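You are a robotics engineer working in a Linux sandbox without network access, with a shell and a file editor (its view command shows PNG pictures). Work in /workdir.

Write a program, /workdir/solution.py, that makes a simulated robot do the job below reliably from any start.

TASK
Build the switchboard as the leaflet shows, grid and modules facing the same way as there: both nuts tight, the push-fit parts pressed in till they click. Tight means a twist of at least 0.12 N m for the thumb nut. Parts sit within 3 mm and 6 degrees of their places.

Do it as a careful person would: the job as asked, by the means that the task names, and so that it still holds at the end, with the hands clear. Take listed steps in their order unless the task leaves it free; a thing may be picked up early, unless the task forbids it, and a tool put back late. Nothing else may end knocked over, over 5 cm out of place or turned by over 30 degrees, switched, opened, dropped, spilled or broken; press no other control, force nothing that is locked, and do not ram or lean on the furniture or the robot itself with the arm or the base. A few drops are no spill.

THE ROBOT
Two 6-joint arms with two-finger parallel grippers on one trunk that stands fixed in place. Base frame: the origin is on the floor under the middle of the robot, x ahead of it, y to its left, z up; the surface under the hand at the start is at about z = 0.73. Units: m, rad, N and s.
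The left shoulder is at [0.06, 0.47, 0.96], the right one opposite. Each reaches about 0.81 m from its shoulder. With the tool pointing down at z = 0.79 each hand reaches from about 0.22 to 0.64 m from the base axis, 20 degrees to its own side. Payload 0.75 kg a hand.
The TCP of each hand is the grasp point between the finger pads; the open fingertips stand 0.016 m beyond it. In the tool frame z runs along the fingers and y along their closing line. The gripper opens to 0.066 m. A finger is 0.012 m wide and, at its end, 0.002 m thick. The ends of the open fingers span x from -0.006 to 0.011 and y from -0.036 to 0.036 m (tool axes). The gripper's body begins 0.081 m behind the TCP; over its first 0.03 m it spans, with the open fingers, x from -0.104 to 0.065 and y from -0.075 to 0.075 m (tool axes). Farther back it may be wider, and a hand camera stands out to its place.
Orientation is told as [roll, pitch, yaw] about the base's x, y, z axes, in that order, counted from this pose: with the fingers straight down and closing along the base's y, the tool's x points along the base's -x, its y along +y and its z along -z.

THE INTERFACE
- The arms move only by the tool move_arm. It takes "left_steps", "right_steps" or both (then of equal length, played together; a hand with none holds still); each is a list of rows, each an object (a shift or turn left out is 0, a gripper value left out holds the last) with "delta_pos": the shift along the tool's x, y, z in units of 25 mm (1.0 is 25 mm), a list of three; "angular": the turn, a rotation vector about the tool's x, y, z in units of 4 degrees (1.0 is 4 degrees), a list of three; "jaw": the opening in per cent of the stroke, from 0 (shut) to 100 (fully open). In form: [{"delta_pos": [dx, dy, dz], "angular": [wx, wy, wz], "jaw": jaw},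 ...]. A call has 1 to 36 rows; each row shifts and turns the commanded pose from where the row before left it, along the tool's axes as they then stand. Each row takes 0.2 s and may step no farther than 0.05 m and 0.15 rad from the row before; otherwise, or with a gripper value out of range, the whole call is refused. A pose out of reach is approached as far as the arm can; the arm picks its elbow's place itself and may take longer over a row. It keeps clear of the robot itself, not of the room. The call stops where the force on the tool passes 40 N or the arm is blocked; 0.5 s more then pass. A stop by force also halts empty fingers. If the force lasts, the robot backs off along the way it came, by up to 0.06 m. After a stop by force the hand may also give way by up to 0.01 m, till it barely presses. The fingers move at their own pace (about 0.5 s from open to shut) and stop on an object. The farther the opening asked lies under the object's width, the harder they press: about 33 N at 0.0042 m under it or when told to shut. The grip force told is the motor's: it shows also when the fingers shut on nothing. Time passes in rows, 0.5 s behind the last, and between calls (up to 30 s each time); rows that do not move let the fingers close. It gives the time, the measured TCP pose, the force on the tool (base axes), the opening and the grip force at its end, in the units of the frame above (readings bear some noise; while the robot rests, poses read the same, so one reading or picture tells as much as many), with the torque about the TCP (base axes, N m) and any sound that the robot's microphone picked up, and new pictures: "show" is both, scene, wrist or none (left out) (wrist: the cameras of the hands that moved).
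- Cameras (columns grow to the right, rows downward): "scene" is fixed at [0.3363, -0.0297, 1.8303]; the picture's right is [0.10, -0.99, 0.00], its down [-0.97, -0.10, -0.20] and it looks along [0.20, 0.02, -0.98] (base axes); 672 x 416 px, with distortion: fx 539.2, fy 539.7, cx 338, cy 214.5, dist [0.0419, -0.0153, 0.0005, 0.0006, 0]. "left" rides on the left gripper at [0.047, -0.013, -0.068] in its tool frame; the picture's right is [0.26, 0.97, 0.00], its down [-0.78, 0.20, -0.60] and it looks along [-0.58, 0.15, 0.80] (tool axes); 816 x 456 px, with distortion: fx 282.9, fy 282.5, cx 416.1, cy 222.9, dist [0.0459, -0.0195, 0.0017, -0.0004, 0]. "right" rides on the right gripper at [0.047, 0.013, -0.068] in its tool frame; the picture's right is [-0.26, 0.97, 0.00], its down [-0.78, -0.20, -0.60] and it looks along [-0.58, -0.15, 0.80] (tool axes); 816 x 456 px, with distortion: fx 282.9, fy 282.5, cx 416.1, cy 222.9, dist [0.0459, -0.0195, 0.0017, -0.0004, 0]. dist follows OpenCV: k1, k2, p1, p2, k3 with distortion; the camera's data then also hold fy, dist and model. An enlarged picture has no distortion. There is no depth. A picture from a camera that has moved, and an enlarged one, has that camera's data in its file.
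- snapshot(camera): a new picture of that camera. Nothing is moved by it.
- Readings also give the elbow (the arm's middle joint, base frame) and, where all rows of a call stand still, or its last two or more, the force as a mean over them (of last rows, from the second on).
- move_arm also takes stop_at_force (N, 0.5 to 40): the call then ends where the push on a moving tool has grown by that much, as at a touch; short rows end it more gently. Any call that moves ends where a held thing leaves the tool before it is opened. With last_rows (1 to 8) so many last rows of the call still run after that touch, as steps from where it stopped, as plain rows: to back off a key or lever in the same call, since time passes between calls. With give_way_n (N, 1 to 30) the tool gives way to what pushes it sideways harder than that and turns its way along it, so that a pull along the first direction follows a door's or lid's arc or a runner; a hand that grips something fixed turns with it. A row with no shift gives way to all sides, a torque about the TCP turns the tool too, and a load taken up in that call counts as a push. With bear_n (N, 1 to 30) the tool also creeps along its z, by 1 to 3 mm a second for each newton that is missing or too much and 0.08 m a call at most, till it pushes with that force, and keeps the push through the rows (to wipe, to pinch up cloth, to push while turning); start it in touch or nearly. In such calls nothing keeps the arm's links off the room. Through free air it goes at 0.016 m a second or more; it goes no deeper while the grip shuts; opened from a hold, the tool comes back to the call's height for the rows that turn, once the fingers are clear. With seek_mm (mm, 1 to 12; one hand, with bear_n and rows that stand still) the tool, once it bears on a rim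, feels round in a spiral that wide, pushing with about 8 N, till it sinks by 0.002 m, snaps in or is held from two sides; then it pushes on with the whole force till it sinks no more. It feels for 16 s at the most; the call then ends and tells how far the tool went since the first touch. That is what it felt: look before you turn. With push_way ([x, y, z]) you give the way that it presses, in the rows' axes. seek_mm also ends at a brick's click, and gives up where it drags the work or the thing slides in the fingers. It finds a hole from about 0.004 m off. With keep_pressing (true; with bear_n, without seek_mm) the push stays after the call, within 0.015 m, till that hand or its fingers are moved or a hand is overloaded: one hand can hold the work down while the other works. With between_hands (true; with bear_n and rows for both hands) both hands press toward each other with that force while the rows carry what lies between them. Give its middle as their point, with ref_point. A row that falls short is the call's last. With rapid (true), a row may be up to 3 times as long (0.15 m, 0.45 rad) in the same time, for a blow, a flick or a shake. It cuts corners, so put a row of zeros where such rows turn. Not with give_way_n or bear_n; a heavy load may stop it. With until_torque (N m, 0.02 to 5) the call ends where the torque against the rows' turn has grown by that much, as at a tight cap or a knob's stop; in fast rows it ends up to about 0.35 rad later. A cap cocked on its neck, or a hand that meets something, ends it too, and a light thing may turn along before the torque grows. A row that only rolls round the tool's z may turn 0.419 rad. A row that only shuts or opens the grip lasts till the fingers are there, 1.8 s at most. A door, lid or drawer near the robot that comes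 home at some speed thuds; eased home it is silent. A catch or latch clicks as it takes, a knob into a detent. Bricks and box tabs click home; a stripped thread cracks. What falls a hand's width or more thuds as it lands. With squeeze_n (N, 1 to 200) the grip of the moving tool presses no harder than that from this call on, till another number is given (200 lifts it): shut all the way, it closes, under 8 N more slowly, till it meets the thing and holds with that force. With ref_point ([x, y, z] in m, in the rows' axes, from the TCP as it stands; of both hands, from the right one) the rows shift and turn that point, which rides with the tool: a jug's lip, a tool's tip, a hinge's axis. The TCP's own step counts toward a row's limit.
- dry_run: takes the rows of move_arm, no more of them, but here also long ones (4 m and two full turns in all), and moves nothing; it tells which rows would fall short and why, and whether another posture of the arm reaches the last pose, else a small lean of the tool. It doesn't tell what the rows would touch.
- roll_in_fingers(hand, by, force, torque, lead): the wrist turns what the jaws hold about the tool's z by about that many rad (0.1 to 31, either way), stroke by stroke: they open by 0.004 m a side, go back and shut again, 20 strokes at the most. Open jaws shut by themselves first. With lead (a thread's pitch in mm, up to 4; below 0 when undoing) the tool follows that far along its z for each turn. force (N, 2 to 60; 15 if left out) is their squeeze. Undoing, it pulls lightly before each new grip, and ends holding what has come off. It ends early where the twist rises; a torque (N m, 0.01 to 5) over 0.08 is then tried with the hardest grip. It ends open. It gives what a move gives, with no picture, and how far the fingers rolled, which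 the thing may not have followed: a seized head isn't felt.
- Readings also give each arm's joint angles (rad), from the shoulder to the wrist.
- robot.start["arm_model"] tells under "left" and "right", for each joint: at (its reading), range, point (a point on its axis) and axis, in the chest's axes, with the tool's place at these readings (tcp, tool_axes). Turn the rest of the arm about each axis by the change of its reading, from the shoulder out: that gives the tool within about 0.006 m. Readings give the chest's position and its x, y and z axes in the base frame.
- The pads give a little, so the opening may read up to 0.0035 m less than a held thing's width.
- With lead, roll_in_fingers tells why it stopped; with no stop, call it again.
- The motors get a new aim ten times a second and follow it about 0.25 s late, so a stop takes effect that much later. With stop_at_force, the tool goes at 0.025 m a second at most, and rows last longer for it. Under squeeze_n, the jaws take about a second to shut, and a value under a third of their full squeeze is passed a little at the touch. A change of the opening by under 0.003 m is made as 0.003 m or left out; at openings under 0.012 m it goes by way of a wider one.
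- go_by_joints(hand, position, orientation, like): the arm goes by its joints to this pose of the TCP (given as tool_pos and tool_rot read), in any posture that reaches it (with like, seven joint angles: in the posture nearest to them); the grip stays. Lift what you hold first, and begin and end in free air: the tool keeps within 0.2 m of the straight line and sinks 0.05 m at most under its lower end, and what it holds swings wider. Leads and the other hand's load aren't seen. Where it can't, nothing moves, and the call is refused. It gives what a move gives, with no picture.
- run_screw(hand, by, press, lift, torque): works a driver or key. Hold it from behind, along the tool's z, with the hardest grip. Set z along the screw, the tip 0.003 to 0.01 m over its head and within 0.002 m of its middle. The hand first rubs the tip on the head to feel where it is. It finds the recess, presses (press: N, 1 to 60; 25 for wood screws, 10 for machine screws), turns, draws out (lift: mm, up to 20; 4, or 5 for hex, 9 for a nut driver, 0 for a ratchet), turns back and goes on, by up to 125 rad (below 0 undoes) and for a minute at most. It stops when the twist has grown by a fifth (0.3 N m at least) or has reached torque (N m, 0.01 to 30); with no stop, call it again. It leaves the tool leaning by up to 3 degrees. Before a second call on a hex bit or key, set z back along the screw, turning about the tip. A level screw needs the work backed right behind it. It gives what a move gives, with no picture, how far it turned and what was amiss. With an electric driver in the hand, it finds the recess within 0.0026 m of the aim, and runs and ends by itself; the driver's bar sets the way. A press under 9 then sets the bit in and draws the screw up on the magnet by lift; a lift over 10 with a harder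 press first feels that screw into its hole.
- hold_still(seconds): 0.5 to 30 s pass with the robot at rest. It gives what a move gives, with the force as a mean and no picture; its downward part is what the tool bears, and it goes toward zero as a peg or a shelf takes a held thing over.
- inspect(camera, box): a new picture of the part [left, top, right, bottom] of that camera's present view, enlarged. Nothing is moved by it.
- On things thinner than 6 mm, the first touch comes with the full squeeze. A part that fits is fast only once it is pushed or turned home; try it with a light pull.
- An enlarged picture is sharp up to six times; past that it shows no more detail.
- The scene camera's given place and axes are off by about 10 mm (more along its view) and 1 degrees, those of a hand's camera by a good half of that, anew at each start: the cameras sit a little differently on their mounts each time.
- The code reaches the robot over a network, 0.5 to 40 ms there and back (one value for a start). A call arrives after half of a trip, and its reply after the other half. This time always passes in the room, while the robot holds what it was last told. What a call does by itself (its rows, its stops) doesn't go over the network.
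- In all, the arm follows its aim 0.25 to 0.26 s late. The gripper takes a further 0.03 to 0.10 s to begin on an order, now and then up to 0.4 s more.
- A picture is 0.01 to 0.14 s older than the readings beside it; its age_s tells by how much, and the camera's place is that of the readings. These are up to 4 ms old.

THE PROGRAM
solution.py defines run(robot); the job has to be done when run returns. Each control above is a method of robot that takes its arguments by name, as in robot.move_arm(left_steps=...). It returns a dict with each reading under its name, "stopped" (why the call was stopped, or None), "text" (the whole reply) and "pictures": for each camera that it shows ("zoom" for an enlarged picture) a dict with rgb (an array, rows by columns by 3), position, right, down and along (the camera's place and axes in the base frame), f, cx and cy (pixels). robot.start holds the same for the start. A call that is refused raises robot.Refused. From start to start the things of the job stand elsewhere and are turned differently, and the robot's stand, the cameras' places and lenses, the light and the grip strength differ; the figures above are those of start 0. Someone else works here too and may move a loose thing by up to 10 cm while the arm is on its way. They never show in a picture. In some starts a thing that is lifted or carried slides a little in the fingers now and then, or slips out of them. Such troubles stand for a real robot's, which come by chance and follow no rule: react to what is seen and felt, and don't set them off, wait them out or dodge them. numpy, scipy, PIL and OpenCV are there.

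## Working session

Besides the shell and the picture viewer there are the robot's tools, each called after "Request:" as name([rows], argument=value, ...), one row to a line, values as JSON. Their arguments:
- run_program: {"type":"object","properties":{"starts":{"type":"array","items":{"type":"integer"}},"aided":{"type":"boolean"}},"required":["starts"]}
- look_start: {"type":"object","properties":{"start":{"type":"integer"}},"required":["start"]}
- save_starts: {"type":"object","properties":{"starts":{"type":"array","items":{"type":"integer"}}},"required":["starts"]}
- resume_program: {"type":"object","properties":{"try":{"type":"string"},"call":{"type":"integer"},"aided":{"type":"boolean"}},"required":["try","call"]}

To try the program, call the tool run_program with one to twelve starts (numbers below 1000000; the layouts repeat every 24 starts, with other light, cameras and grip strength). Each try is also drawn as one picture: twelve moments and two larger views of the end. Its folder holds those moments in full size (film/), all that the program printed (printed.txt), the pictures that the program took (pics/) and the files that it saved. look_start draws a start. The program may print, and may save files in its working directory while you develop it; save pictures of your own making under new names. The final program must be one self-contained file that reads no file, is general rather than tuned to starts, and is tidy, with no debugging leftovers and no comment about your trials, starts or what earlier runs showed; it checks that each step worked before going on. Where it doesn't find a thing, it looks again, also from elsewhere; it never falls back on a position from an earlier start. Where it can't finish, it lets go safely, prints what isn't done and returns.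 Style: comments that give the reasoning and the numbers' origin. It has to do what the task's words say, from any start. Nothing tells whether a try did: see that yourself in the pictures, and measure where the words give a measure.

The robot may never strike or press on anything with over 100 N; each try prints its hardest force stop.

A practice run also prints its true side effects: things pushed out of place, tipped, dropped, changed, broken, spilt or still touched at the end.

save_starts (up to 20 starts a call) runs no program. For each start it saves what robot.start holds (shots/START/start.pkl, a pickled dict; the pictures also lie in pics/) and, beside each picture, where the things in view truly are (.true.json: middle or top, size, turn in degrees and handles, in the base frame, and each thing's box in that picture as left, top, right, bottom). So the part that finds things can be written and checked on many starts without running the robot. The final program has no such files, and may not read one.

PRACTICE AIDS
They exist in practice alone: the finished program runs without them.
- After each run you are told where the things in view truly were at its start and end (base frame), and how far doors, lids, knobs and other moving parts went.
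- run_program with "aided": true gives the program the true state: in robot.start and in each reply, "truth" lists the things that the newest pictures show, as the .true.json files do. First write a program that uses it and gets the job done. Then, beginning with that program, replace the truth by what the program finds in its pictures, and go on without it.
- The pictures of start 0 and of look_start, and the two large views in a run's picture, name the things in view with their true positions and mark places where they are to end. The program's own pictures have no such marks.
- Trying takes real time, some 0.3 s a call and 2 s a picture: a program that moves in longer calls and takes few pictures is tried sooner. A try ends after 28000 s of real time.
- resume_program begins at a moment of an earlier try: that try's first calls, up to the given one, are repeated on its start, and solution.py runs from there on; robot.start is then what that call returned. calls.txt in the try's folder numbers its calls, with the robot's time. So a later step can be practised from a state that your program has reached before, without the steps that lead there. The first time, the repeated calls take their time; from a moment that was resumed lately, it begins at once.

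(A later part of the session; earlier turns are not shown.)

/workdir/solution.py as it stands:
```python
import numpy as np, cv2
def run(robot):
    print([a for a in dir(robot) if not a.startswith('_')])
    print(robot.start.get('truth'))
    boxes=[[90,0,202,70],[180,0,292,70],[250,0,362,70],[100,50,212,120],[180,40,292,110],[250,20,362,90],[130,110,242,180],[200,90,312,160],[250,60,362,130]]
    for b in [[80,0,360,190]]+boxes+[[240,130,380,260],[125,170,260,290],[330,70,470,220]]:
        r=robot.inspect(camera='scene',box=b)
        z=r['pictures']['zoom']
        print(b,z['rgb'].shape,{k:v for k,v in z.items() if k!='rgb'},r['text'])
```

View /workdir/w/a.png

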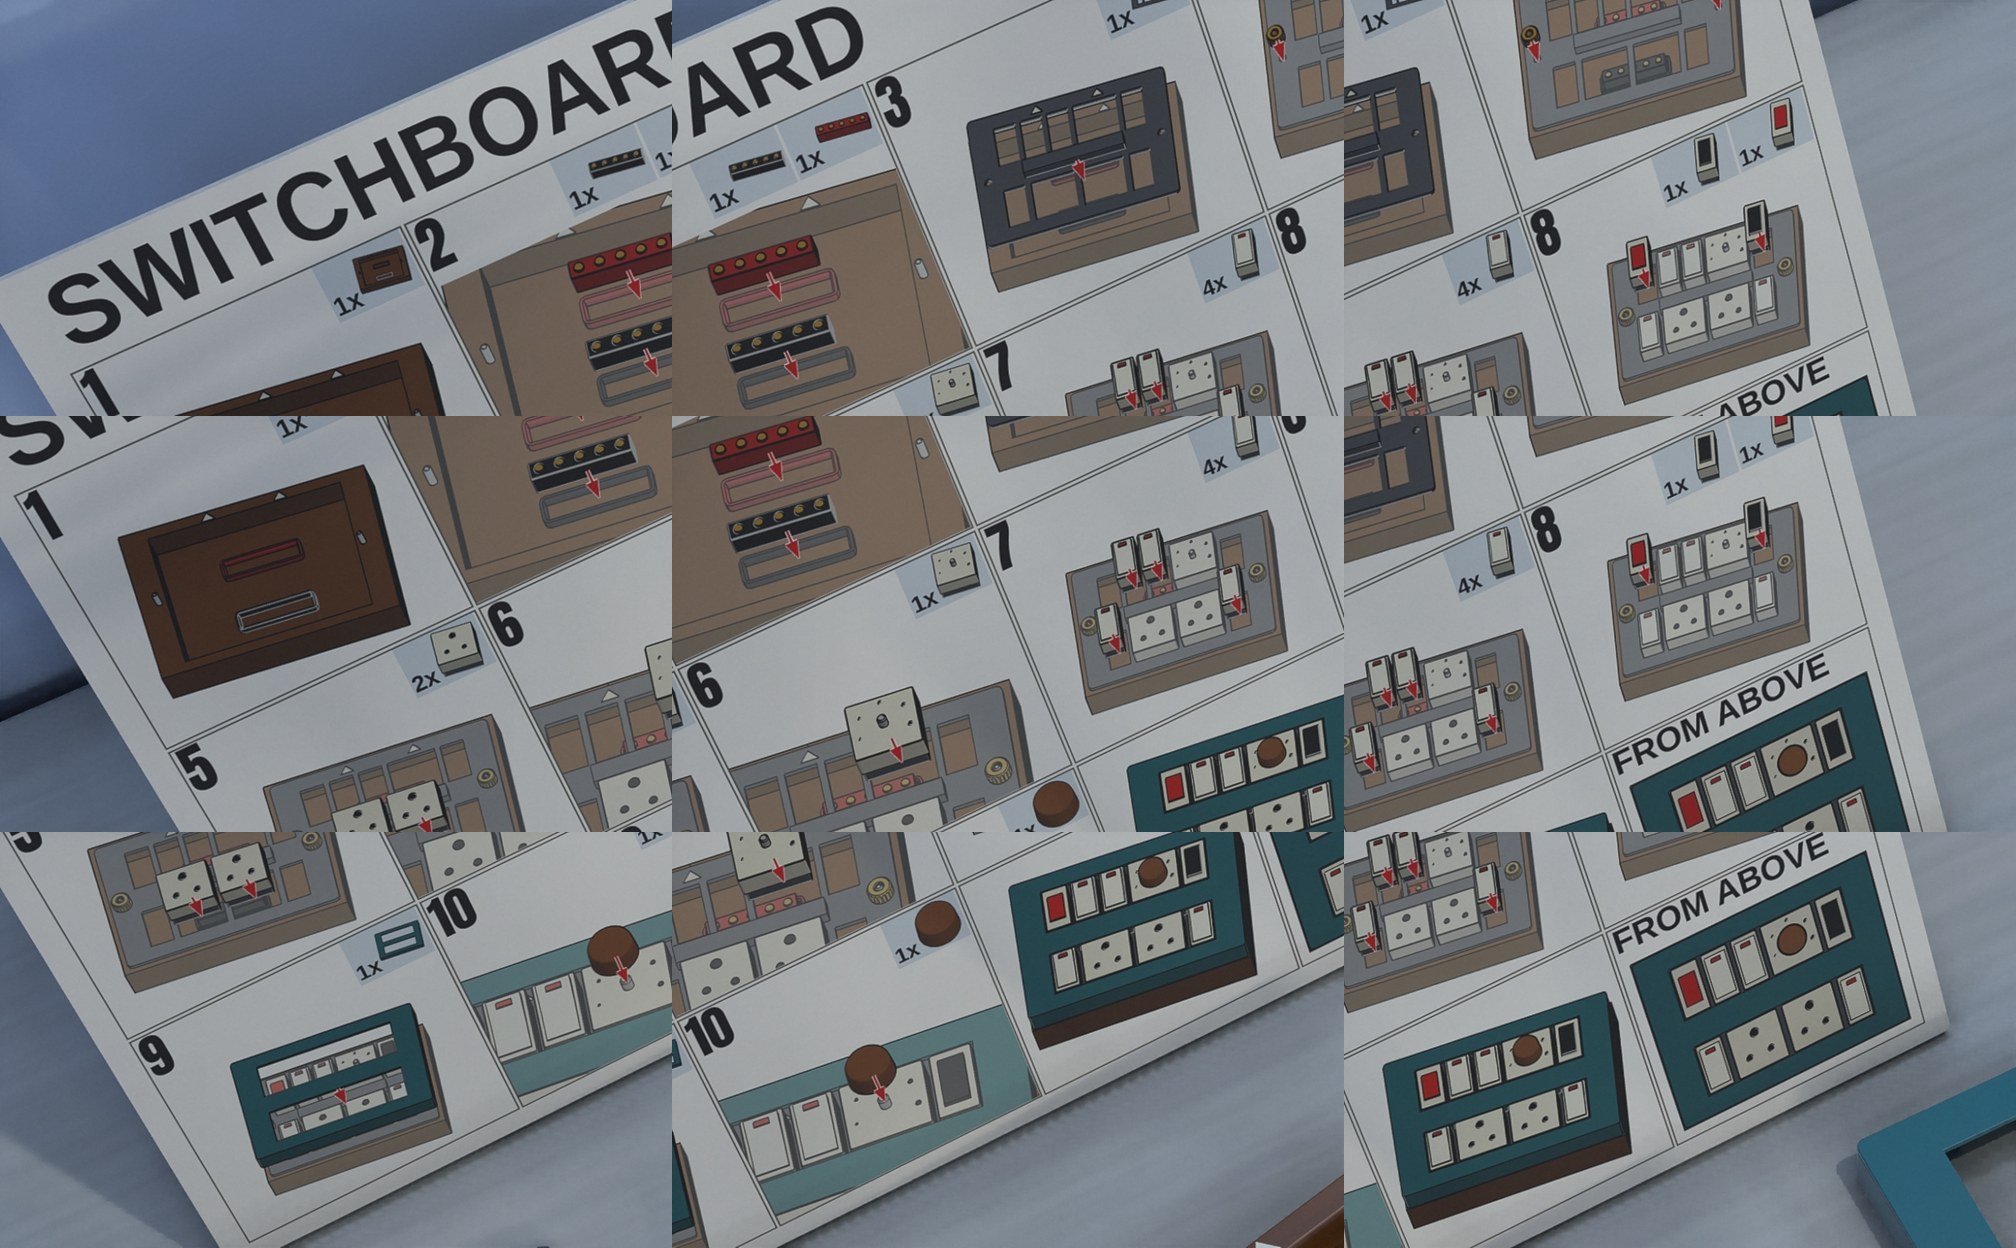

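View /workdir/w/b.png

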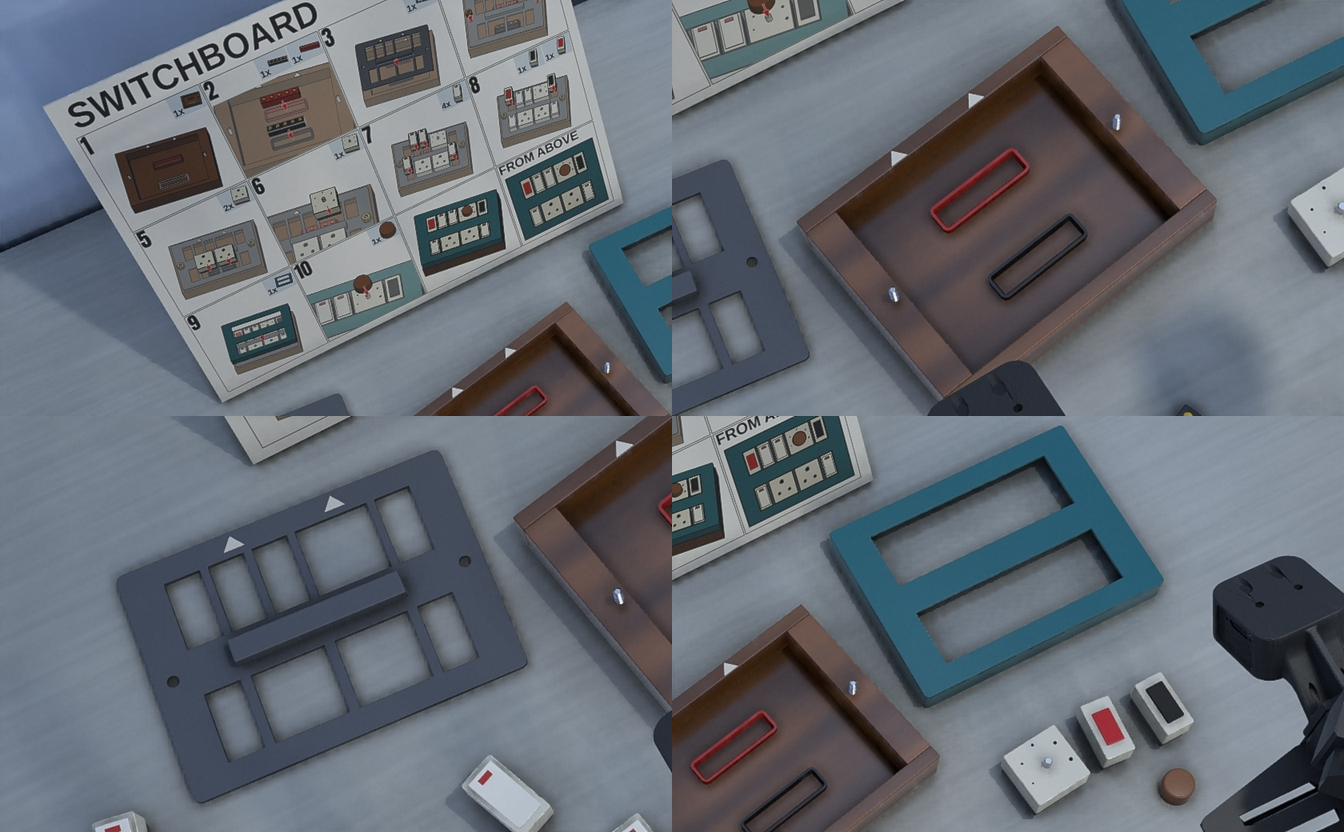

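View /workdir/runs/004_start5/film.png

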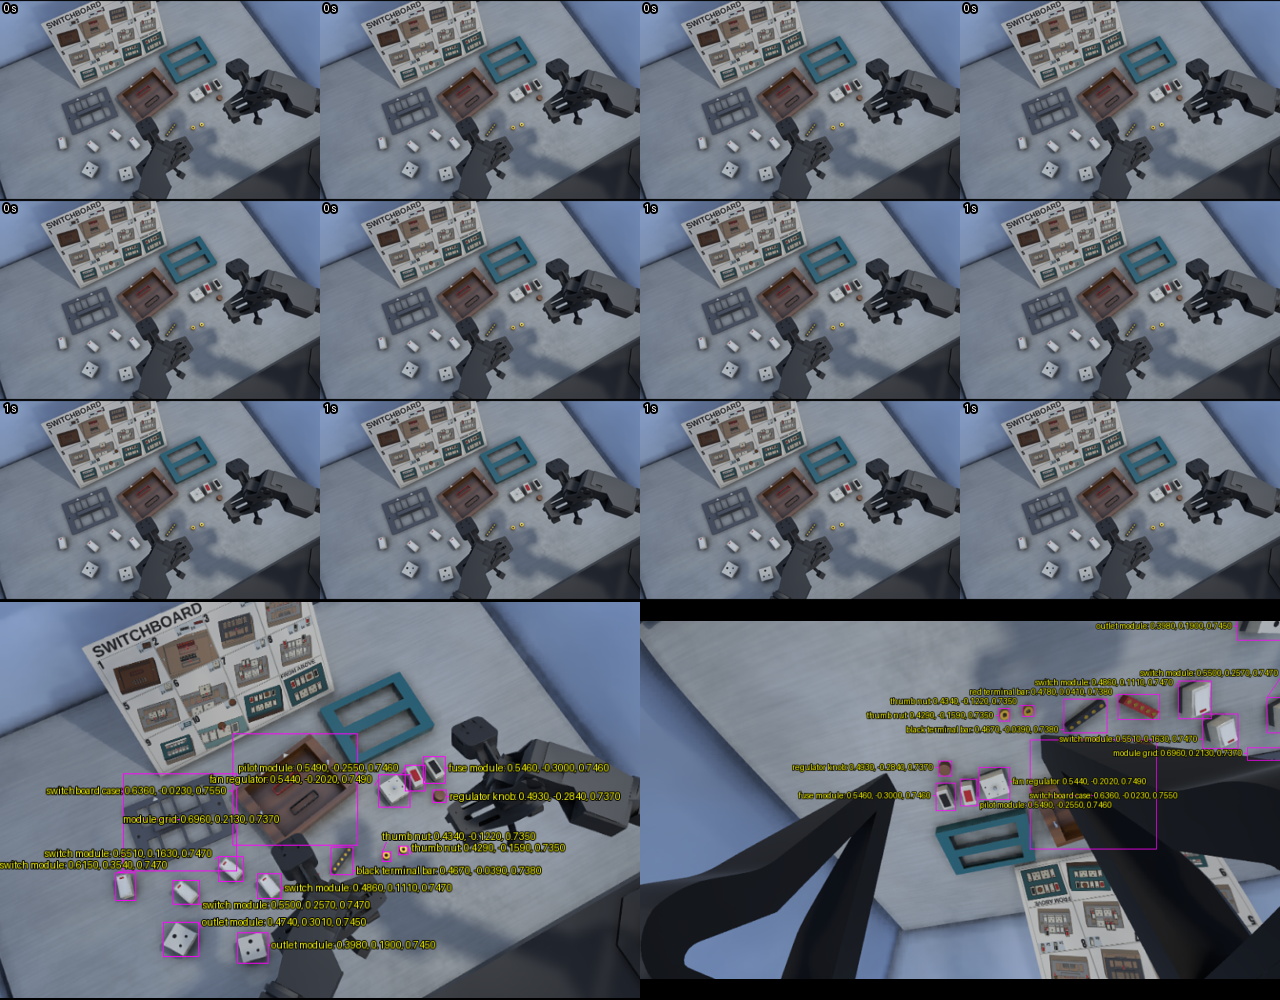

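```bash
cd /workdir && cat > w/stats.py <<'E'
import json, numpy as np, collections, pickle
T=collections.defaultdict(list)
ALL={}
for s in range(24):
    seen={}
    for c in ('scene','left','right'):
        for t in json.load(open(f'shots/{s}/pics/000_{c}.true.json'))['things']:
            seen[(t['name'],tuple(t['centre']))]=t
    ALL[s]=list(seen.values())
    for t in seen.values(): T[t['name']].append(t['centre'][:2]+[t['yaw']]+t['size'])
    print(s,len(seen),end='; ')
print()
for n,v in T.items():
    v=np.array(v); print(n,len(v),v.min(0),v.max(0))
json.dump(ALL,open('w/truth_starts.json','w'))
d=[pickle.load(open(f'shots/{s}/start.pkl','rb')) for s in range(24)]
for k in ('left_tool_pos','right_tool_pos'):
    v=np.array([x[k] for x in d]); print(k,v.min(0),v.max(0))
for x in d[:8]: print({k:x['pictures']['left'][k] for k in ('f','fy','cx','cy','dist')}, {k:x['pictures']['scene'][k] for k in ('cx','cy','dist')})
E
python3 w/stats.py
```

```text
0 16; 1 16; 2 16; 3 16; 4 16; 5 16; 6 16; 7 16; 8 16; 9 16; 10 16; 11 16; 12 16; 13 16; 14 16; 15 16; 16 16; 17 16; 18 16; 19 16; 20 16; 21 16; 22 16; 23 16; 
switchboard case 24 [ 6.01e-01 -2.80e-02 -1.12e+02  2.04e-01  1.52e-01  5.10e-02] [ 6.52e-01  1.50e-02 -6.90e+01  2.04e-01  1.52e-01  5.10e-02]
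module grid 24 [ 6.85e-01  2.01e-01 -1.00e+02  1.94e-01  1.42e-01  1.40e-02] [ 7.22e-01  2.77e-01 -8.00e+01  1.94e-01  1.42e-01  1.40e-02]
red terminal bar 24 [ 4.33e-01 -8.00e-02 -1.29e+02  6.00e-02  1.20e-02  1.60e-02] [ 6.21e-01  1.85e-01 -5.80e+01  6.00e-02  1.20e-02  1.60e-02]
black terminal bar 24 [ 4.50e-01 -1.16e-01 -1.21e+02  6.00e-02  1.20e-02  1.60e-02] [ 5.25e-01  4.00e-02 -6.50e+01  6.00e-02  1.20e-02  1.60e-02]
thumb nut 48 [ 3.73e-01 -2.87e-01 -1.27e+02  1.60e-02  1.60e-02  1.10e-02] [ 5.85e-01 -1.40e-02 -5.10e+01  1.60e-02  1.60e-02  1.10e-02]
pilot module 24 [ 4.42e-01 -3.08e-01 -1.17e+02  2.30e-02  4.40e-02  3.20e-02] [ 5.91e-01 -1.44e-01 -5.70e+01  2.30e-02  4.40e-02  3.20e-02]
switch module 96 [ 4.57e-01  2.60e-02 -1.30e+02  2.30e-02  4.40e-02  3.40e-02] [ 6.70e-01  3.61e-01 -5.20e+01  2.30e-02  4.40e-02  3.40e-02]
fan regulator 24 [ 4.33e-01 -2.02e-01 -1.27e+02  4.50e-02  4.40e-02  3.80e-02] [ 5.81e-01 -5.40e-02 -5.70e+01  4.50e-02  4.40e-02  3.80e-02]
fuse module 24 [ 4.39e-01 -3.62e-01 -1.17e+02  2.30e-02  4.40e-02  3.30e-02] [ 5.75e-01 -2.96e-01 -7.40e+01  2.30e-02  4.40e-02  3.30e-02]
outlet module 48 [ 3.59e-01  9.50e-02 -1.25e+02  4.50e-02  4.40e-02  3.00e-02] [ 5.03e-01  3.30e-01 -5.10e+01  4.50e-02  4.40e-02  3.00e-02]
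regulator knob 24 [ 3.57e-01 -2.97e-01 -1.23e+02  2.50e-02  2.50e-02  1.40e-02] [ 5.09e-01 -1.30e-01 -5.50e+01  2.50e-02  2.50e-02  1.40e-02]
left_tool_pos [0.276  0.0529 0.975 ] [0.3949 0.1375 1.0763]
right_tool_pos [ 0.3055 -0.2702  0.9727] [ 0.4087 -0.1311  1.0791]
{'f': 282.9, 'fy': 282.5, 'cx': 416.1, 'cy': 222.9, 'dist': array([ 0.0459, -0.0195,  0.0017, -0.0004,  0.    ])} {'cx': 338.0, 'cy': 214.5, 'dist': array([ 0.0419, -0.0153,  0.0005,  0.0006,  0.    ])}
{'f': 282.9, 'fy': 282.5, 'cx': 416.1, 'cy': 222.9, 'dist': array([ 0.0459, -0.0195,  0.0017, -0.0004,  0.    ])} {'cx': 338.0, 'cy': 214.5, 'dist': array([ 0.0419, -0.0153,  0.0005,  0.0006,  0.    ])}
{'f': 282.9, 'fy': 282.5, 'cx': 416.1, 'cy': 222.9, 'dist': array([ 0.0459, -0.0195,  0.0017, -0.0004,  0.    ])} {'cx': 338.0, 'cy': 214.5, 'dist': array([ 0.0419, -0.0153,  0.0005,  0.0006,  0.    ])}
{'f': 282.9, 'fy': 282.5, 'cx': 416.1, 'cy': 222.9, 'dist': array([ 0.0459, -0.0195,  0.0017, -0.0004,  0.    ])} {'cx': 338.0, 'cy': 214.5, 'dist': array([ 0.0419, -0.0153,  0.0005,  0.0006,  0.    ])}
{'f': 282.9, 'fy': 282.5, 'cx': 416.1, 'cy': 222.9, 'dist': array([ 0.0459, -0.0195,  0.0017, -0.0004,  0.    ])} {'cx': 338.0, 'cy': 214.5, 'dist': array([ 0.0419, -0.0153,  0.0005,  0.0006,  0.    ])}
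{'f': 282.9, 'fy': 282.5, 'cx': 416.1, 'cy': 222.9, 'dist': array([ 0.0459, -0.0195,  0.0017, -0.0004,  0.    ])} {'cx': 338.0, 'cy': 214.5, 'dist': array([ 0.0419, -0.0153,  0.0005,  0.0006,  0.    ])}
{'f': 282.9, 'fy': 282.5, 'cx': 416.1, 'cy': 222.9, 'dist': array([ 0.0459, -0.0195,  0.0017, -0.0004,  0.    ])} {'cx': 338.0, 'cy': 214.5, 'dist': array([ 0.0419, -0.0153,  0.0005,  0.0006,  0.    ])}
{'f': 282.9, 'fy': 282.5, 'cx': 416.1, 'cy': 222.9, 'dist': array([ 0.0459, -0.0195,  0.0017, -0.0004,  0.    ])} {'cx': 338.0, 'cy': 214.5, 'dist': array([ 0.0419, -0.0153,  0.0005,  0.0006,  0.    ])}
```

View /workdir/w/m2.png

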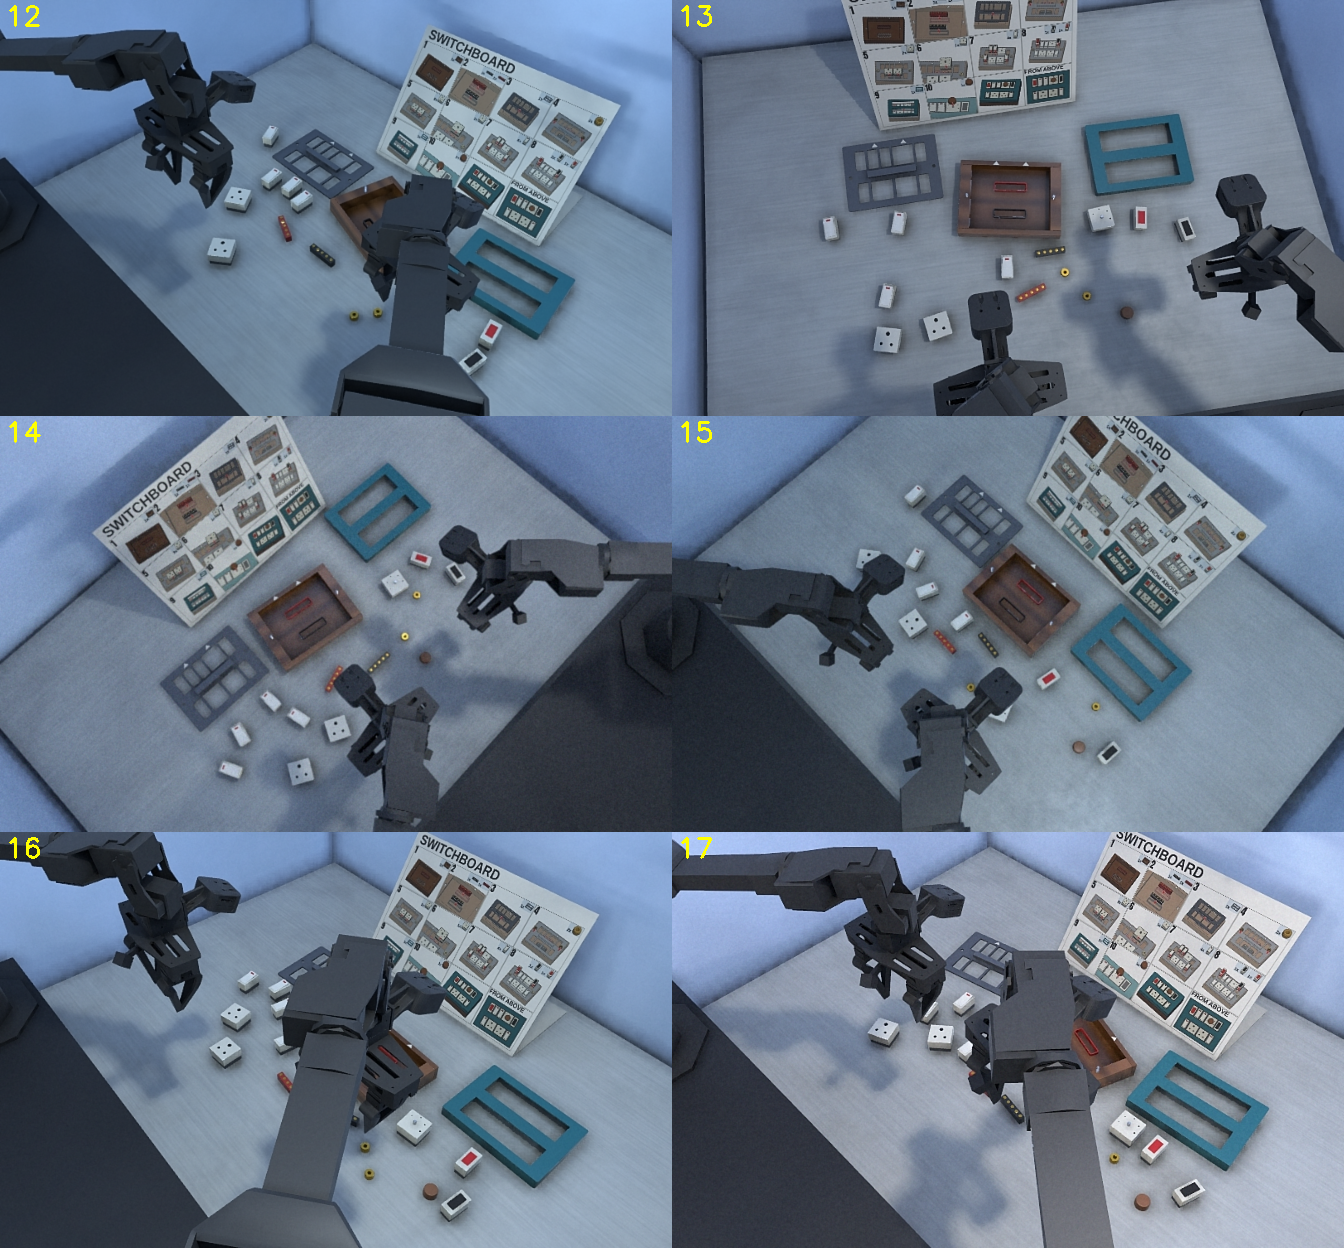

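```bash
cd /workdir && mkdir -p dev && cat > dev/base0.py <<'E'
import numpy as np, cv2, pickle, time
from scipy.spatial.transform import Rotation as Rot
np.set_printoptions(precision=4,suppress=True,linewidth=200)
R0=np.diag([-1.,1,-1])
def rpy(r): return Rot.from_euler('xyz',r).as_matrix()@R0
def down(yaw,roll=0,pitch=0): return rpy(np.radians([roll,pitch,yaw]))
def logr(R): return Rot.from_matrix(R).as_rotvec()
def expr(w): return Rot.from_rotvec(w).as_matrix()
LOG=[]
class Arm:
    def __init__(s,robot,h):
        s.r=robot;s.h=h;s.take(robot.start);s.cp=s.p.copy();s.cR=s.R.copy()
    def take(s,o):
        s.o=o;h=s.h
        s.p=np.array(o[h+'_tool_pos']);s.R=rpy(o[h+'_tool_rot']);s.F=np.array(o[h+'_force']);s.gap=o[h+'_finger_gap'];s.q=np.array(o[h+'_joint angles'])
    def rows(s,p,R,step=0.04,astep=0.14):
        n=max(1,int(np.ceil(max(np.linalg.norm(p-s.cp)/step,np.linalg.norm(logr(s.cR.T@R))/astep))))
        d=(p-s.cp)/n;w=logr(s.cR.T@R)/n;out=[]
        for i in range(n):
            out.append({'delta_pos':list(map(float,s.cR.T@d/0.025)),'angular':list(map(float,np.degrees(w)/4))})
            s.cp=s.cp+d;s.cR=s.cR@expr(w)
        return out
    def go(s,p=None,R=None,jaw=None,wait=0,step=0.04,tag='',**kw):
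        rows=s.rows(s.cp if p is None else np.array(p,float),s.cR if R is None else R,step)+[{'delta_pos':[0,0,0]}]*wait
        if jaw is not None: rows[0]=dict(rows[0],jaw=jaw)
        o=s.r.move_arm(**{s.h+'_steps':rows},**kw);s.take(o);s.say(tag);return o
    def say(s,tag=''):
        print(tag,s.h,'t',s.o['t'],'cmd',s.cp,'err mm',np.round((s.p-s.cp)*1e3,1),'deg',np.round(np.degrees(logr(s.R@s.cR.T)),2),'F',s.F,'gap',s.gap,'q',s.q,s.o['stopped'])
    def snap(s,tag=''):
        o=s.r.snapshot(camera=s.h);LOG.append(dict(tag=tag,h=s.h,pic=o['pictures'][s.h],o={k:v for k,v in s.o.items() if k!='pictures'},cp=s.cp.copy(),cR=s.cR.copy(),truth=o.get('truth')));return o
    def zoom(s,box,tag=''):
        o=s.r.inspect(camera=s.h,box=box);LOG.append(dict(tag=tag,h=s.h,pic=o['pictures']['zoom'],o={k:v for k,v in s.o.items() if k!='pictures'},cp=s.cp.copy(),cR=s.cR.copy(),truth=o.get('truth')));return o
def scene(robot,box=None,tag=''):
    o=robot.snapshot(camera='scene') if box is None else robot.inspect(camera='scene',box=box)
    LOG.append(dict(tag=tag,h='scene',pic=o['pictures']['scene' if box is None else 'zoom'],truth=o.get('truth')));return o
def proj(c,P):
    d=np.asarray(P)-c['position'];z=d@c['along']
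    return np.array([c['cx']+c['f']*(d@c['right'])/z,c['cy']+c['f']*(d@c['down'])/z])
def save(): pickle.dump(LOG,open('log.pkl','wb'))
E
cat dev/base0.py - > solution.py <<'E'
def run(robot):
    t0=time.time()
    L=Arm(robot,'left');R=Arm(robot,'right')
    for i in range(3): L.go(tag='zero')
    R.go([0.35,-0.5,1.0],down(0))
    L.go([0.35,0.5,1.0],down(0))
    o=scene(robot);print(o.keys(),o['text']);tr=o['truth'];print([t['name'] for t in tr])
    cam=o['pictures']['scene']
    case=[t for t in tr if 'case' in t['name']][0]
    for t in tr:
        if 'case' in t['name'] or 'grid' in t['name']:
            u,v=proj(cam,t['centre']);scene(robot,[int(u-72),int(v-45),int(u+72),int(v+45)],t['name'])
    print('real',time.time()-t0)
    c=np.array(case['centre'])
    L.go([0.45,0.25,0.95],down(-90))
    L.go([c[0],c[1],0.87],down(-90),wait=2);L.snap('above')
    for i in range(2): L.go(tag='zero')
    for ax in range(3):
        for sg in (1,-1):
            for i in range(7):
                d=np.zeros(3);d[ax]=sg*0.001
                L.go(L.cp+d,tag='step')
    print('real',time.time()-t0)
    L.go([c[0],c[1],0.82],down(-90),wait=2);L.snap('low')
    L.go(jaw=60,wait=3);L.snap('j60')
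    L.go(jaw=20,wait=3);L.snap('j20')
    L.go(jaw=0,wait=3);L.snap('j0')
    print(L.o['text'])
    print('real',time.time()-t0)
    save()
E
```

```text
(no output)
```

Request:
run_program(starts=[13], aided=true)

```text
start 13: the program ran to its end; ended at 50 s after 63 calls; force stops 0; side effects: none; picture: runs/005_start13/film.png
truly, at the start (base frame, m): switchboard case middle [0.624, 0.0, 0.755], turned -100.0 degrees; module grid middle [0.722, 0.231, 0.737], turned -89.0 degrees; red terminal bar middle [0.433, -0.014, 0.738], turned -72.0 degrees; black terminal bar middle [0.508, -0.064, 0.738], turned -89.0 degrees; thumb nut middle [0.463, -0.086, 0.735], turned -71.0 degrees; thumb nut middle [0.412, -0.12, 0.735], turned -94.0 degrees; pilot module middle [0.547, -0.253, 0.746], turned -102.0 degrees; switch module middle [0.615, 0.359, 0.747], turned -86.0 degrees; switch module middle [0.467, 0.262, 0.747], turned -108.0 degrees; fan regulator middle [0.559, -0.174, 0.749], turned -85.0 degrees; fuse module middle [0.512, -0.337, 0.746], turned -82.0 degrees; switch module middle [0.607, 0.226, 0.747], turned -105.0 degrees; outlet module middle [0.385, 0.269, 0.745], turned -105.0 degrees; outlet module middle [0.396, 0.173, 0.745], turned -80.0 degrees; switch module middle [0.488, 0.026, 0.747], turned -97.0 degrees; regulator knob middle [0.368, -0.192, 0.737], turned -91.0 degrees
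truly, at the end (base frame, m): switchboard case middle [0.624, 0.0, 0.755], turned -100.0 degrees; module grid middle [0.722, 0.231, 0.737], turned -89.0 degrees; red terminal bar middle [0.433, -0.014, 0.738], turned -72.0 degrees; black terminal bar middle [0.508, -0.064, 0.738], turned -89.0 degrees; thumb nut middle [0.463, -0.086, 0.735], turned -71.0 degrees; thumb nut middle [0.412, -0.12, 0.735], turned -94.0 degrees; pilot module middle [0.547, -0.253, 0.746], turned -102.0 degrees; switch module middle [0.615, 0.359, 0.747], turned -86.0 degrees; fan regulator middle [0.559, -0.174, 0.749], turned -85.0 degrees; fuse module middle [0.512, -0.337, 0.746], turned -82.0 degrees; switch module middle [0.607, 0.226, 0.747], turned -105.0 degrees; outlet module middle [0.385, 0.269, 0.745], turned -105.0 degrees; outlet module middle [0.396, 0.173, 0.745], turned -80.0 degrees; switch module middle [0.488, 0.026, 0.747], turned -97.0 degrees; regulator knob middle [0.368, -0.192, 0.737], turned -91.0 degrees; cover plate middle [0.685, -0.278, 0.741], turned -91.0 degrees
374  0.009  1.742 -0.946] None
step left t 40.9 cmd [0.624 0.    0.874] err mm [-91.7 128.1  34.4] deg [-0.11  0.69 -0.01] F [ 3.  -2.5  0.6] gap 0.0659 q [ 0.623  1.037  0.     0.379  0.009  1.737 -0.946] None
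step left t 41.7 cmd [0.624 0.    0.873] err mm [-91.9 128.3  33.5] deg [ 0.    0.8  -0.01] F [ 3.7 -2.8  1. ] gap 0.0659 q [ 0.623  1.037  0.     0.384  0.009  1.733 -0.946] None
step left t 42.4 cmd [0.624 0.    0.872] err mm [-91.5 128.   34.2] deg [-0.11  0.69 -0.01] F [-3.5  1.9 -0.6] gap 0.0659 q [ 0.623  1.037  0.     0.386  0.009  1.728 -0.946] None
step left t 43.1 cmd [0.624 0.    0.871] err mm [-91.5 128.   33.6] deg [ 0.    0.8  -0.01] F [ 4.5 -3.   0.7] gap 0.0659 q [ 0.623  1.037  0.     0.391  0.009  1.726 -0.946] None
step left t 43.9 cmd [0.624 0.    0.87 ] err mm [-91.6 128.   34.6] deg [ 0.    0.8  -0.01] F [-2.3  1.9 -0.6] gap 0.0659 q [ 0.623  1.037  0.     0.391  0.009  1.726 -0.946] None
real 26.50233817100525
 left t 45.2 cmd [0.624 0.    0.82 ] err mm [-92.9 129.1  20.8] deg [0.69 1.78 0.11] F [ 7.  -5.1  0.3] gap 0.0659 q [ 0.623  1.038  0.     0.602  0.009  1.534 -0.946] None
 left t 46.8 cmd [0.624 0.    0.82 ] err mm [-93.3 129.5  19.1] deg [0.57 1.72 0.11] F [ 8.1 -5.7  0.2] gap 0.04 q [ 0.623  1.031  0.     0.62   0.009  1.52  -0.946] None
 left t 48.3 cmd [0.624 0.    0.82 ] err mm [-94.1 129.5  19.2] deg [0.69 1.89 0.11] F [ 0.9 -0.2 -1.1] gap 0.0129 q [ 0.623  1.031  0.     0.62   0.009  1.524 -0.946] None
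 left t 50.1 cmd [0.624 0.    0.82 ] err mm [-94.1 129.5  19.2] deg [0.69 1.89 0.11] F [ 3.8 -2.5 -0.6] gap 0.0 q [ 0.623  1.031  0.     0.62   0.009  1.524 -0.946] None
t: 50.1
left_tool_pos: [0.5299, 0.1295, 0.8392]
left_tool_rot: [-0.033, 0.012, -1.569]
left_force: [3.8, -2.5, -0.6]
left_mean force: [2.5, -1.87, -0.96]
left_torque: [0.06, 0.05, -0.01]
left_finger_gap: 0.0
left_grasp_force: 21.8
left_joint angles: [0.623, 1.031, 0.0, 0.62, 0.009, 1.524, -0.946]
left_elbow: [0.2939, 0.302, 1.0631]
right_tool_pos: [0.3488, -0.5006, 0.9954]
right_tool_rot: [0.01, 0.012, -0.002]
right_force: [3.3, -0.2, 1.0]
right_mean force: [2.53, -0.2, 0.68]
right_torque: [-0.02, 0.1, -0.01]
right_finger_gap: 0.0659
right_grasp_force: 0.1
right_joint angles: [-0.112, -0.19, 0.0, 1.998, 0.01, 1.347, -0.112]
right_elbow: [0.0619, -0.4701, 1.2659]
left joints allow a turn about the tool's z of: [2.094, -4.014]
chest position: [-0.0, 0.0001, 0.96]
chest axes: [[1.0, 0.0, 0.0], [0.0, 1.0, 0.0], [0.0, 0.0, 1.0]]
real 32.61633062362671
```

```bash
cd /workdir; cut -c1-230 runs/005_start13/printed.txt | head -48
```

```text
zero left t 0.8 cmd [0.2805 0.0728 1.0723] err mm [ 0.2  0.  -0.1] deg [-0.   -0.11 -0.  ] F [ 1.3 -2.8  3. ] gap 0.0659 q [1.063 0.363 0.    1.033 0.    1.761 1.063] None
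zero left t 1.5 cmd [0.2805 0.0728 1.0723] err mm [ 0.2  0.  -0.1] deg [-0.   -0.11 -0.  ] F [ 1.9 -2.4  2.6] gap 0.0659 q [1.063 0.363 0.    1.033 0.    1.761 1.063] None
zero left t 2.2 cmd [0.2805 0.0728 1.0723] err mm [ 0.2  0.  -0.1] deg [-0.   -0.11 -0.  ] F [ 2.3 -3.   1.9] gap 0.0659 q [1.063 0.363 0.    1.033 0.    1.761 1.063] None
 right t 4.0 cmd [ 0.35 -0.5   1.  ] err mm [-1.1  1.1 -4.4] deg [ 0.57  0.8  -0.  ] F [ 2.8 -0.7  0.4] gap 0.0659 q [-0.105 -0.188  0.     1.997  0.009  1.349 -0.108] None
 left t 6.7 cmd [0.35 0.5  1.  ] err mm [-0.8 -1.6  4.8] deg [-0.57 -0.29 -0.12] F [-0.2  0.6  1.8] gap 0.0659 q [-0.105 -0.208  0.     1.984  0.012  1.361 -0.112] None
dict_keys(['stopped', 'text', 'taken', 'truth', 'pictures']) taken
['switchboard case', 'module grid', 'red terminal bar', 'black terminal bar', 'thumb nut', 'thumb nut', 'pilot module', 'switch module', 'switch module', 'fan regulator', 'fuse module', 'switch module', 'outlet module', 'outlet mo
real 4.882989883422852
 left t 9.7 cmd [0.45 0.25 0.95] err mm [-3.5  0.6  1.7] deg [-0.57 -0.17  0.62] F [-4.4  2.8 -1.5] gap 0.0659 q [ 0.513  0.325  0.     1.496  0.007  1.314 -1.051] None
 left t 11.3 cmd [0.624 0.    0.87 ] err mm [-89.1 127.1  44.3] deg [-0.4   0.17 -0.01] F [-3.   2.1 -0.7] gap 0.0659 q [ 0.623  1.079  0.     0.274  0.007  1.787 -0.948] None
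zero left t 12.1 cmd [0.624 0.    0.87 ] err mm [-88.8 126.9  44.4] deg [-0.52  0.11 -0.01] F [-2.2  2.5 -0.5] gap 0.0659 q [ 0.623  1.082  0.     0.265  0.007  1.791 -0.948] None
zero left t 12.8 cmd [0.624 0.    0.87 ] err mm [-88.8 126.9  44.4] deg [-0.52  0.11 -0.01] F [-2.4  2.1 -0.4] gap 0.0659 q [ 0.623  1.082  0.     0.265  0.007  1.791 -0.948] None
step left t 13.6 cmd [0.625 0.    0.87 ] err mm [-89.5 126.7  43.6] deg [-0.52  0.11 -0.01] F [-1.7  1.4 -0.2] gap 0.0659 q [ 0.623  1.091  0.     0.253  0.009  1.796 -0.948] None
step left t 14.3 cmd [0.626 0.    0.87 ] err mm [-90.2 126.5  42.8] deg [-0.52  0.11 -0.01] F [-2.5  1.   0.1] gap 0.0659 q [ 0.623  1.094  0.     0.246  0.009  1.798 -0.948] None
step left t 15.0 cmd [0.627 0.    0.87 ] err mm [-91.  127.   42.8] deg [-0.52  0.17  0.1 ] F [-2.7  0.7  1.3] gap 0.0659 q [ 0.621  1.094  0.     0.246  0.009  1.798 -0.948] None
step left t 15.8 cmd [0.628 0.    0.87 ] err mm [-92.3 127.2  42.8] deg [-0.52  0.17  0.1 ] F [-1.8  1.4  0.7] gap 0.0659 q [ 0.621  1.094  0.     0.246  0.009  1.798 -0.948] None
step left t 16.5 cmd [0.629 0.    0.87 ] err mm [-93.3 127.2  42.8] deg [-0.52  0.17  0.1 ] F [-1.6  0.7  1. ] gap 0.0659 q [ 0.621  1.094  0.     0.246  0.009  1.798 -0.948] None
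step left t 17.2 cmd [0.63 0.   0.87] err mm [-92.9 127.5  42.6] deg [-0.52  0.11  0.1 ] F [-0.6  1.5 -0.1] gap 0.0659 q [ 0.62   1.103  0.     0.234  0.009  1.803 -0.949] None
step left t 17.9 cmd [0.631 0.    0.87 ] err mm [-93.6 127.8  42.7] deg [-0.52  0.11  0.1 ] F [-1.3  1.2  0.3] gap 0.0659 q [ 0.62   1.1    0.     0.239  0.009  1.799 -0.949] None
step left t 18.7 cmd [0.63 0.   0.87] err mm [-92.6 127.8  42.7] deg [-0.52  0.11  0.1 ] F [ 0.   0.4 -0.3] gap 0.0659 q [ 0.62   1.1    0.     0.239  0.009  1.799 -0.949] None
step left t 19.4 cmd [0.629 0.    0.87 ] err mm [-91.7 127.9  42.7] deg [-0.52  0.11  0.1 ] F [-0.3  0.3  0.6] gap 0.0659 q [ 0.62   1.096  0.     0.244  0.009  1.796 -0.949] None
step left t 20.1 cmd [0.628 0.    0.87 ] err mm [-90.7 127.9  42.7] deg [-0.52  0.11  0.1 ] F [-1.   0.4  0.7] gap 0.0659 q [ 0.62   1.096  0.     0.244  0.009  1.796 -0.949] None
step left t 21.1 cmd [0.627 0.    0.87 ] err mm [-91.9 129.6  29.1] deg [0.29 1.15 0.11] F [ 2.7 -1.1 -0.3] gap 0.0659 q [ 0.62   1.094  0.     0.295  0.009  1.773 -0.949] None
step left t 21.8 cmd [0.626 0.    0.87 ] err mm [-92.6 129.9  19.2] deg [0.8  1.89 0.  ] F [ 5.4 -4.4  0.5] gap 0.0659 q [ 0.62   1.077  0.     0.361  0.009  1.737 -0.949] None
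step left t 22.5 cmd [0.625 0.    0.87 ] err mm [-92.  130.1  19.2] deg [0.69 1.95 0.  ] F [ 5.6 -4.1 -0.1] gap 0.0659 q [ 0.62   1.068  0.     0.38   0.009  1.728 -0.949] None
step left t 23.3 cmd [0.624 0.    0.87 ] err mm [-92.2 130.4  19.1] deg [0.69 1.95 0.  ] F [ 5.9 -4.9 -1. ] gap 0.0659 q [ 0.621  1.049  0.     0.421  0.009  1.707 -0.949] None
step left t 24.0 cmd [0.624 0.001 0.87 ] err mm [-92.3 129.5  19. ] deg [0.69 1.95 0.  ] F [ 7.5 -4.8  1.3] gap 0.0659 q [ 0.621  1.047  0.     0.421  0.009  1.707 -0.949] None
step left t 24.7 cmd [0.624 0.002 0.87 ] err mm [-92.7 128.7  19.3] deg [ 0.69  1.83 -0.  ] F [ 6.9 -4.4  0. ] gap 0.0659 q [ 0.621  1.037  0.     0.443  0.009  1.696 -0.949] None
step left t 25.5 cmd [0.624 0.003 0.87 ] err mm [-93.1 128.   19.5] deg [0.69 1.95 0.  ] F [ 6.7 -4.1  0.2] gap 0.0659 q [ 0.621  1.031  0.     0.452  0.009  1.693 -0.949] None
step left t 26.2 cmd [0.624 0.004 0.87 ] err mm [-93.1 127.9  19.6] deg [0.8  1.89 0.12] F [ 7.  -4.4 -0.2] gap 0.0659 q [ 0.62   1.03   0.     0.456  0.009  1.691 -0.949] None
step left t 26.9 cmd [0.624 0.005 0.87 ] err mm [-93.5 127.5  19.8] deg [0.69 1.89 0.11] F [ 8.4 -5.1  0.9] gap 0.0659 q [ 0.62   1.019  0.     0.475  0.009  1.682 -0.949] None
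step left t 27.7 cmd [0.624 0.006 0.87 ] err mm [-93.8 127.3  20.2] deg [0.69 1.78 0.11] F [ 2.9 -3.3 -0.7] gap 0.0659 q [ 0.618  1.011  0.     0.492  0.009  1.674 -0.951] None
step left t 28.5 cmd [0.624 0.007 0.87 ] err mm [-94.1 127.2  19.9] deg [ 0.69  1.78 -0.  ] F [ 2.3 -1.3 -1.3] gap 0.0659 q [ 0.618  1.002  0.     0.508  0.009  1.665 -0.953] None
step left t 29.2 cmd [0.624 0.006 0.87 ] err mm [-93.9 128.5  19.9] deg [0.69 1.78 0.11] F [ 1.9 -1.7 -1.2] gap 0.0659 q [ 0.618  1.002  0.     0.508  0.009  1.665 -0.953] None
step left t 30.0 cmd [0.624 0.005 0.87 ] err mm [-93.3 129.   22.6] deg [0.63 1.6  0.11] F [-1.9  1.5 -1.5] gap 0.0659 q [ 0.618  1.002  0.     0.499  0.009  1.67  -0.953] None
step left t 30.7 cmd [0.624 0.004 0.87 ] err mm [-93.3 129.9  22.6] deg [0.63 1.6  0.11] F [ 0.2  0.3 -0.9] gap 0.0659 q [ 0.618  1.002  0.     0.499  0.009  1.67  -0.953] None
step left t 31.4 cmd [0.624 0.003 0.87 ] err mm [-92.  130.4  27. ] deg [0.29 1.32 0.11] F [-3.7  2.2 -0.5] gap 0.0659 q [ 0.618  1.002  0.     0.485  0.009  1.676 -0.953] None
step left t 32.1 cmd [0.624 0.002 0.87 ] err mm [-91.9 129.8  32.2] deg [ 0.    0.92 -0.01] F [-4.7  3.2 -1.5] gap 0.0659 q [ 0.618  1.     0.     0.469  0.009  1.684 -0.951] None
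step left t 32.9 cmd [0.624 0.001 0.87 ] err mm [-92.7 129.5  34.7] deg [-0.11  0.69 -0.01] F [-4.   4.7 -1.6] gap 0.0659 q [ 0.621  1.     0.     0.463  0.009  1.689 -0.949] None
step left t 33.6 cmd [0.624 0.    0.87 ] err mm [-91.3 129.5  40.4] deg [-0.52  0.23 -0.01] F [-6.3  5.  -0.4] gap 0.0659 q [ 0.621  1.     0.     0.443  0.009  1.696 -0.949] None
step left t 34.4 cmd [0.624 0.    0.871] err mm [-90.7 129.   42.4] deg [-0.57  0.11 -0.01] F [-5.9  5.  -1. ] gap 0.0659 q [ 0.621  1.009  0.     0.415  0.009  1.712 -0.949] None
step left t 35.1 cmd [0.624 0.    0.872] err mm [-90.7 129.   41.4] deg [-0.52  0.11 -0.01] F [-6.2  4.7 -2.1] gap 0.0659 q [ 0.621  1.011  0.     0.414  0.009  1.714 -0.949] None
step left t 35.8 cmd [0.624 0.    0.873] err mm [-90.4 128.7  42. ] deg [-0.52  0.11 -0.01] F [-5.5  4.1 -1.5] gap 0.0659 q [ 0.621  1.018  0.     0.393  0.009  1.728 -0.948] None
step left t 36.5 cmd [0.624 0.    0.874] err mm [-90.4 128.8  41.8] deg [-0.52  0.11 -0.01] F [-5.6  3.4 -0.7] gap 0.0659 q [ 0.621  1.025  0.     0.377  0.009  1.737 -0.948] None
step left t 37.3 cmd [0.624 0.    0.875] err mm [-90.6 128.8  42.1] deg [-0.52  0.11 -0.01] F [-4.5  4.  -0.8] gap 0.0659 q [ 0.621  1.026  0.     0.37   0.009  1.742 -0.948] None
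step left t 38.0 cmd [0.624 0.    0.876] err mm [-90.4 128.5  42.5] deg [-0.52  0.11 -0.01] F [-5.   3.4 -1. ] gap 0.0659 q [ 0.623  1.028  0.     0.36   0.009  1.749 -0.948] None
step left t 38.7 cmd [0.624 0.    0.877] err mm [-91.  127.7  41. ] deg [-0.52  0.11 -0.01] F [-3.   1.8 -1.2] gap 0.0659 q [ 0.623  1.035  0.     0.349  0.009  1.754 -0.946] None
step left t 39.5 cmd [0.624 0.    0.876] err mm [-91.3 127.8  41.1] deg [-0.4   0.23 -0.01] F [ 2.5 -0.9  0.9] gap 0.0659 q [ 0.623  1.035  0.     0.351  0.009  1.754 -0.946] None
```

```bash
cd /workdir && cat > w/kin0.py <<'E'
import sys; sys.path.insert(0,'dev')
from base0 import *
for s in (0,13):
  d=pickle.load(open(f'shots/{s}/start.pkl','rb'))
  for h in ('left','right'):
    m=d['arm_model'][h]
    # bring to zero pose
    P=np.array(m['point']);A=np.array(m['axis']);t=np.array(m['tcp']);T=np.array(m['tool_axes']).T
    for i in range(6,-1,-1):
        if i==2: continue
        R=expr(-m['at'][i]*A[i]/np.linalg.norm(A[i]))
        for j in range(i+1,7): P[j]=P[i]+R@(P[j]-P[i]);A[j]=R@A[j]
        t=P[i]+R@(t-P[i]);T=R@T
    print(h,'\n',np.hstack([P,A]),t,'\n',T)
L=pickle.load(open('runs/005_start13/log.pkl','rb'))
print([t for t in L[0]['truth'] if 'cover' in t['name']])
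ims=[l['pic']['rgb'][:,:,::-1] for l in L]
cv2.imwrite('w/a.png',np.hstack(ims[1:3]))
cv2.imwrite('w/b.png',np.vstack([np.hstack(ims[4:6]),np.hstack(ims[6:8])]))
E
python3 w/kin0.py
```

```text
left 
 [[ 0.06    0.47   -0.048   0.      0.     -1.    ]
 [ 0.06    0.47    0.     -0.      1.      0.    ]
 [ 0.06    0.47    0.      0.      0.      0.    ]
 [ 0.1196  0.47    0.2999 -0.      1.      0.    ]
 [ 0.1196  0.47    0.5    -0.0001  0.     -1.    ]
 [ 0.1195  0.47    0.6     0.0001  1.     -0.    ]
 [ 0.1195  0.47    0.7048 -0.0001 -0.0001 -1.    ]] [0.1194 0.47   0.7998] 
 [[ 1.      0.0008 -0.0007]
 [-0.0007  1.      0.0001]
 [ 0.0006 -0.0001  1.    ]]
right 
 [[ 0.06   -0.47   -0.0481  0.      0.      1.    ]
 [ 0.06   -0.47    0.     -0.0001  1.      0.    ]
 [ 0.06   -0.47    0.      0.      0.      0.    ]
 [ 0.1196 -0.47    0.3    -0.0001  1.      0.    ]
 [ 0.1196 -0.47    0.5    -0.      0.      1.    ]
 [ 0.1195 -0.47    0.6    -0.0001  1.      0.    ]
 [ 0.1195 -0.47    0.7048 -0.0001 -0.      1.    ]] [ 0.1193 -0.47    0.7998] 
 [[ 1.     -0.0009 -0.0009]
 [ 0.0009  1.     -0.    ]
 [ 0.0009  0.      1.    ]]
left 
 [[ 0.06    0.47   -0.0481  0.      0.     -1.    ]
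 [ 0.06    0.47    0.     -0.0001  1.      0.    ]
 [ 0.06    0.47    0.      0.      0.      0.    ]
 [ 0.1196  0.47    0.3    -0.0001  1.      0.    ]
 [ 0.1195  0.47    0.4999  0.     -0.     -1.    ]
 [ 0.1195  0.4701  0.5999 -0.      1.     -0.    ]
 [ 0.1195  0.47    0.7046  0.0001  0.     -1.    ]] [0.1194 0.47   0.7996] 
 [[ 1.      0.0007 -0.0009]
 [-0.0007  1.     -0.    ]
 [ 0.0009  0.      1.    ]]
right 
 [[ 0.06   -0.47   -0.048   0.      0.      1.    ]
 [ 0.06   -0.47    0.     -0.      1.      0.    ]
 [ 0.06   -0.47    0.      0.      0.      0.    ]
 [ 0.1196 -0.47    0.3    -0.      1.     -0.    ]
 [ 0.1196 -0.4701  0.4999  0.0001  0.      0.9999]
 [ 0.1196 -0.47    0.5999  0.0001  1.     -0.    ]
 [ 0.1196 -0.47    0.7046  0.0001  0.      1.    ]] [ 0.1195 -0.47    0.7996] 
 [[ 1.     -0.0008 -0.0007]
 [ 0.0007  1.      0.    ]
 [ 0.0007 -0.      1.    ]]
[]
```

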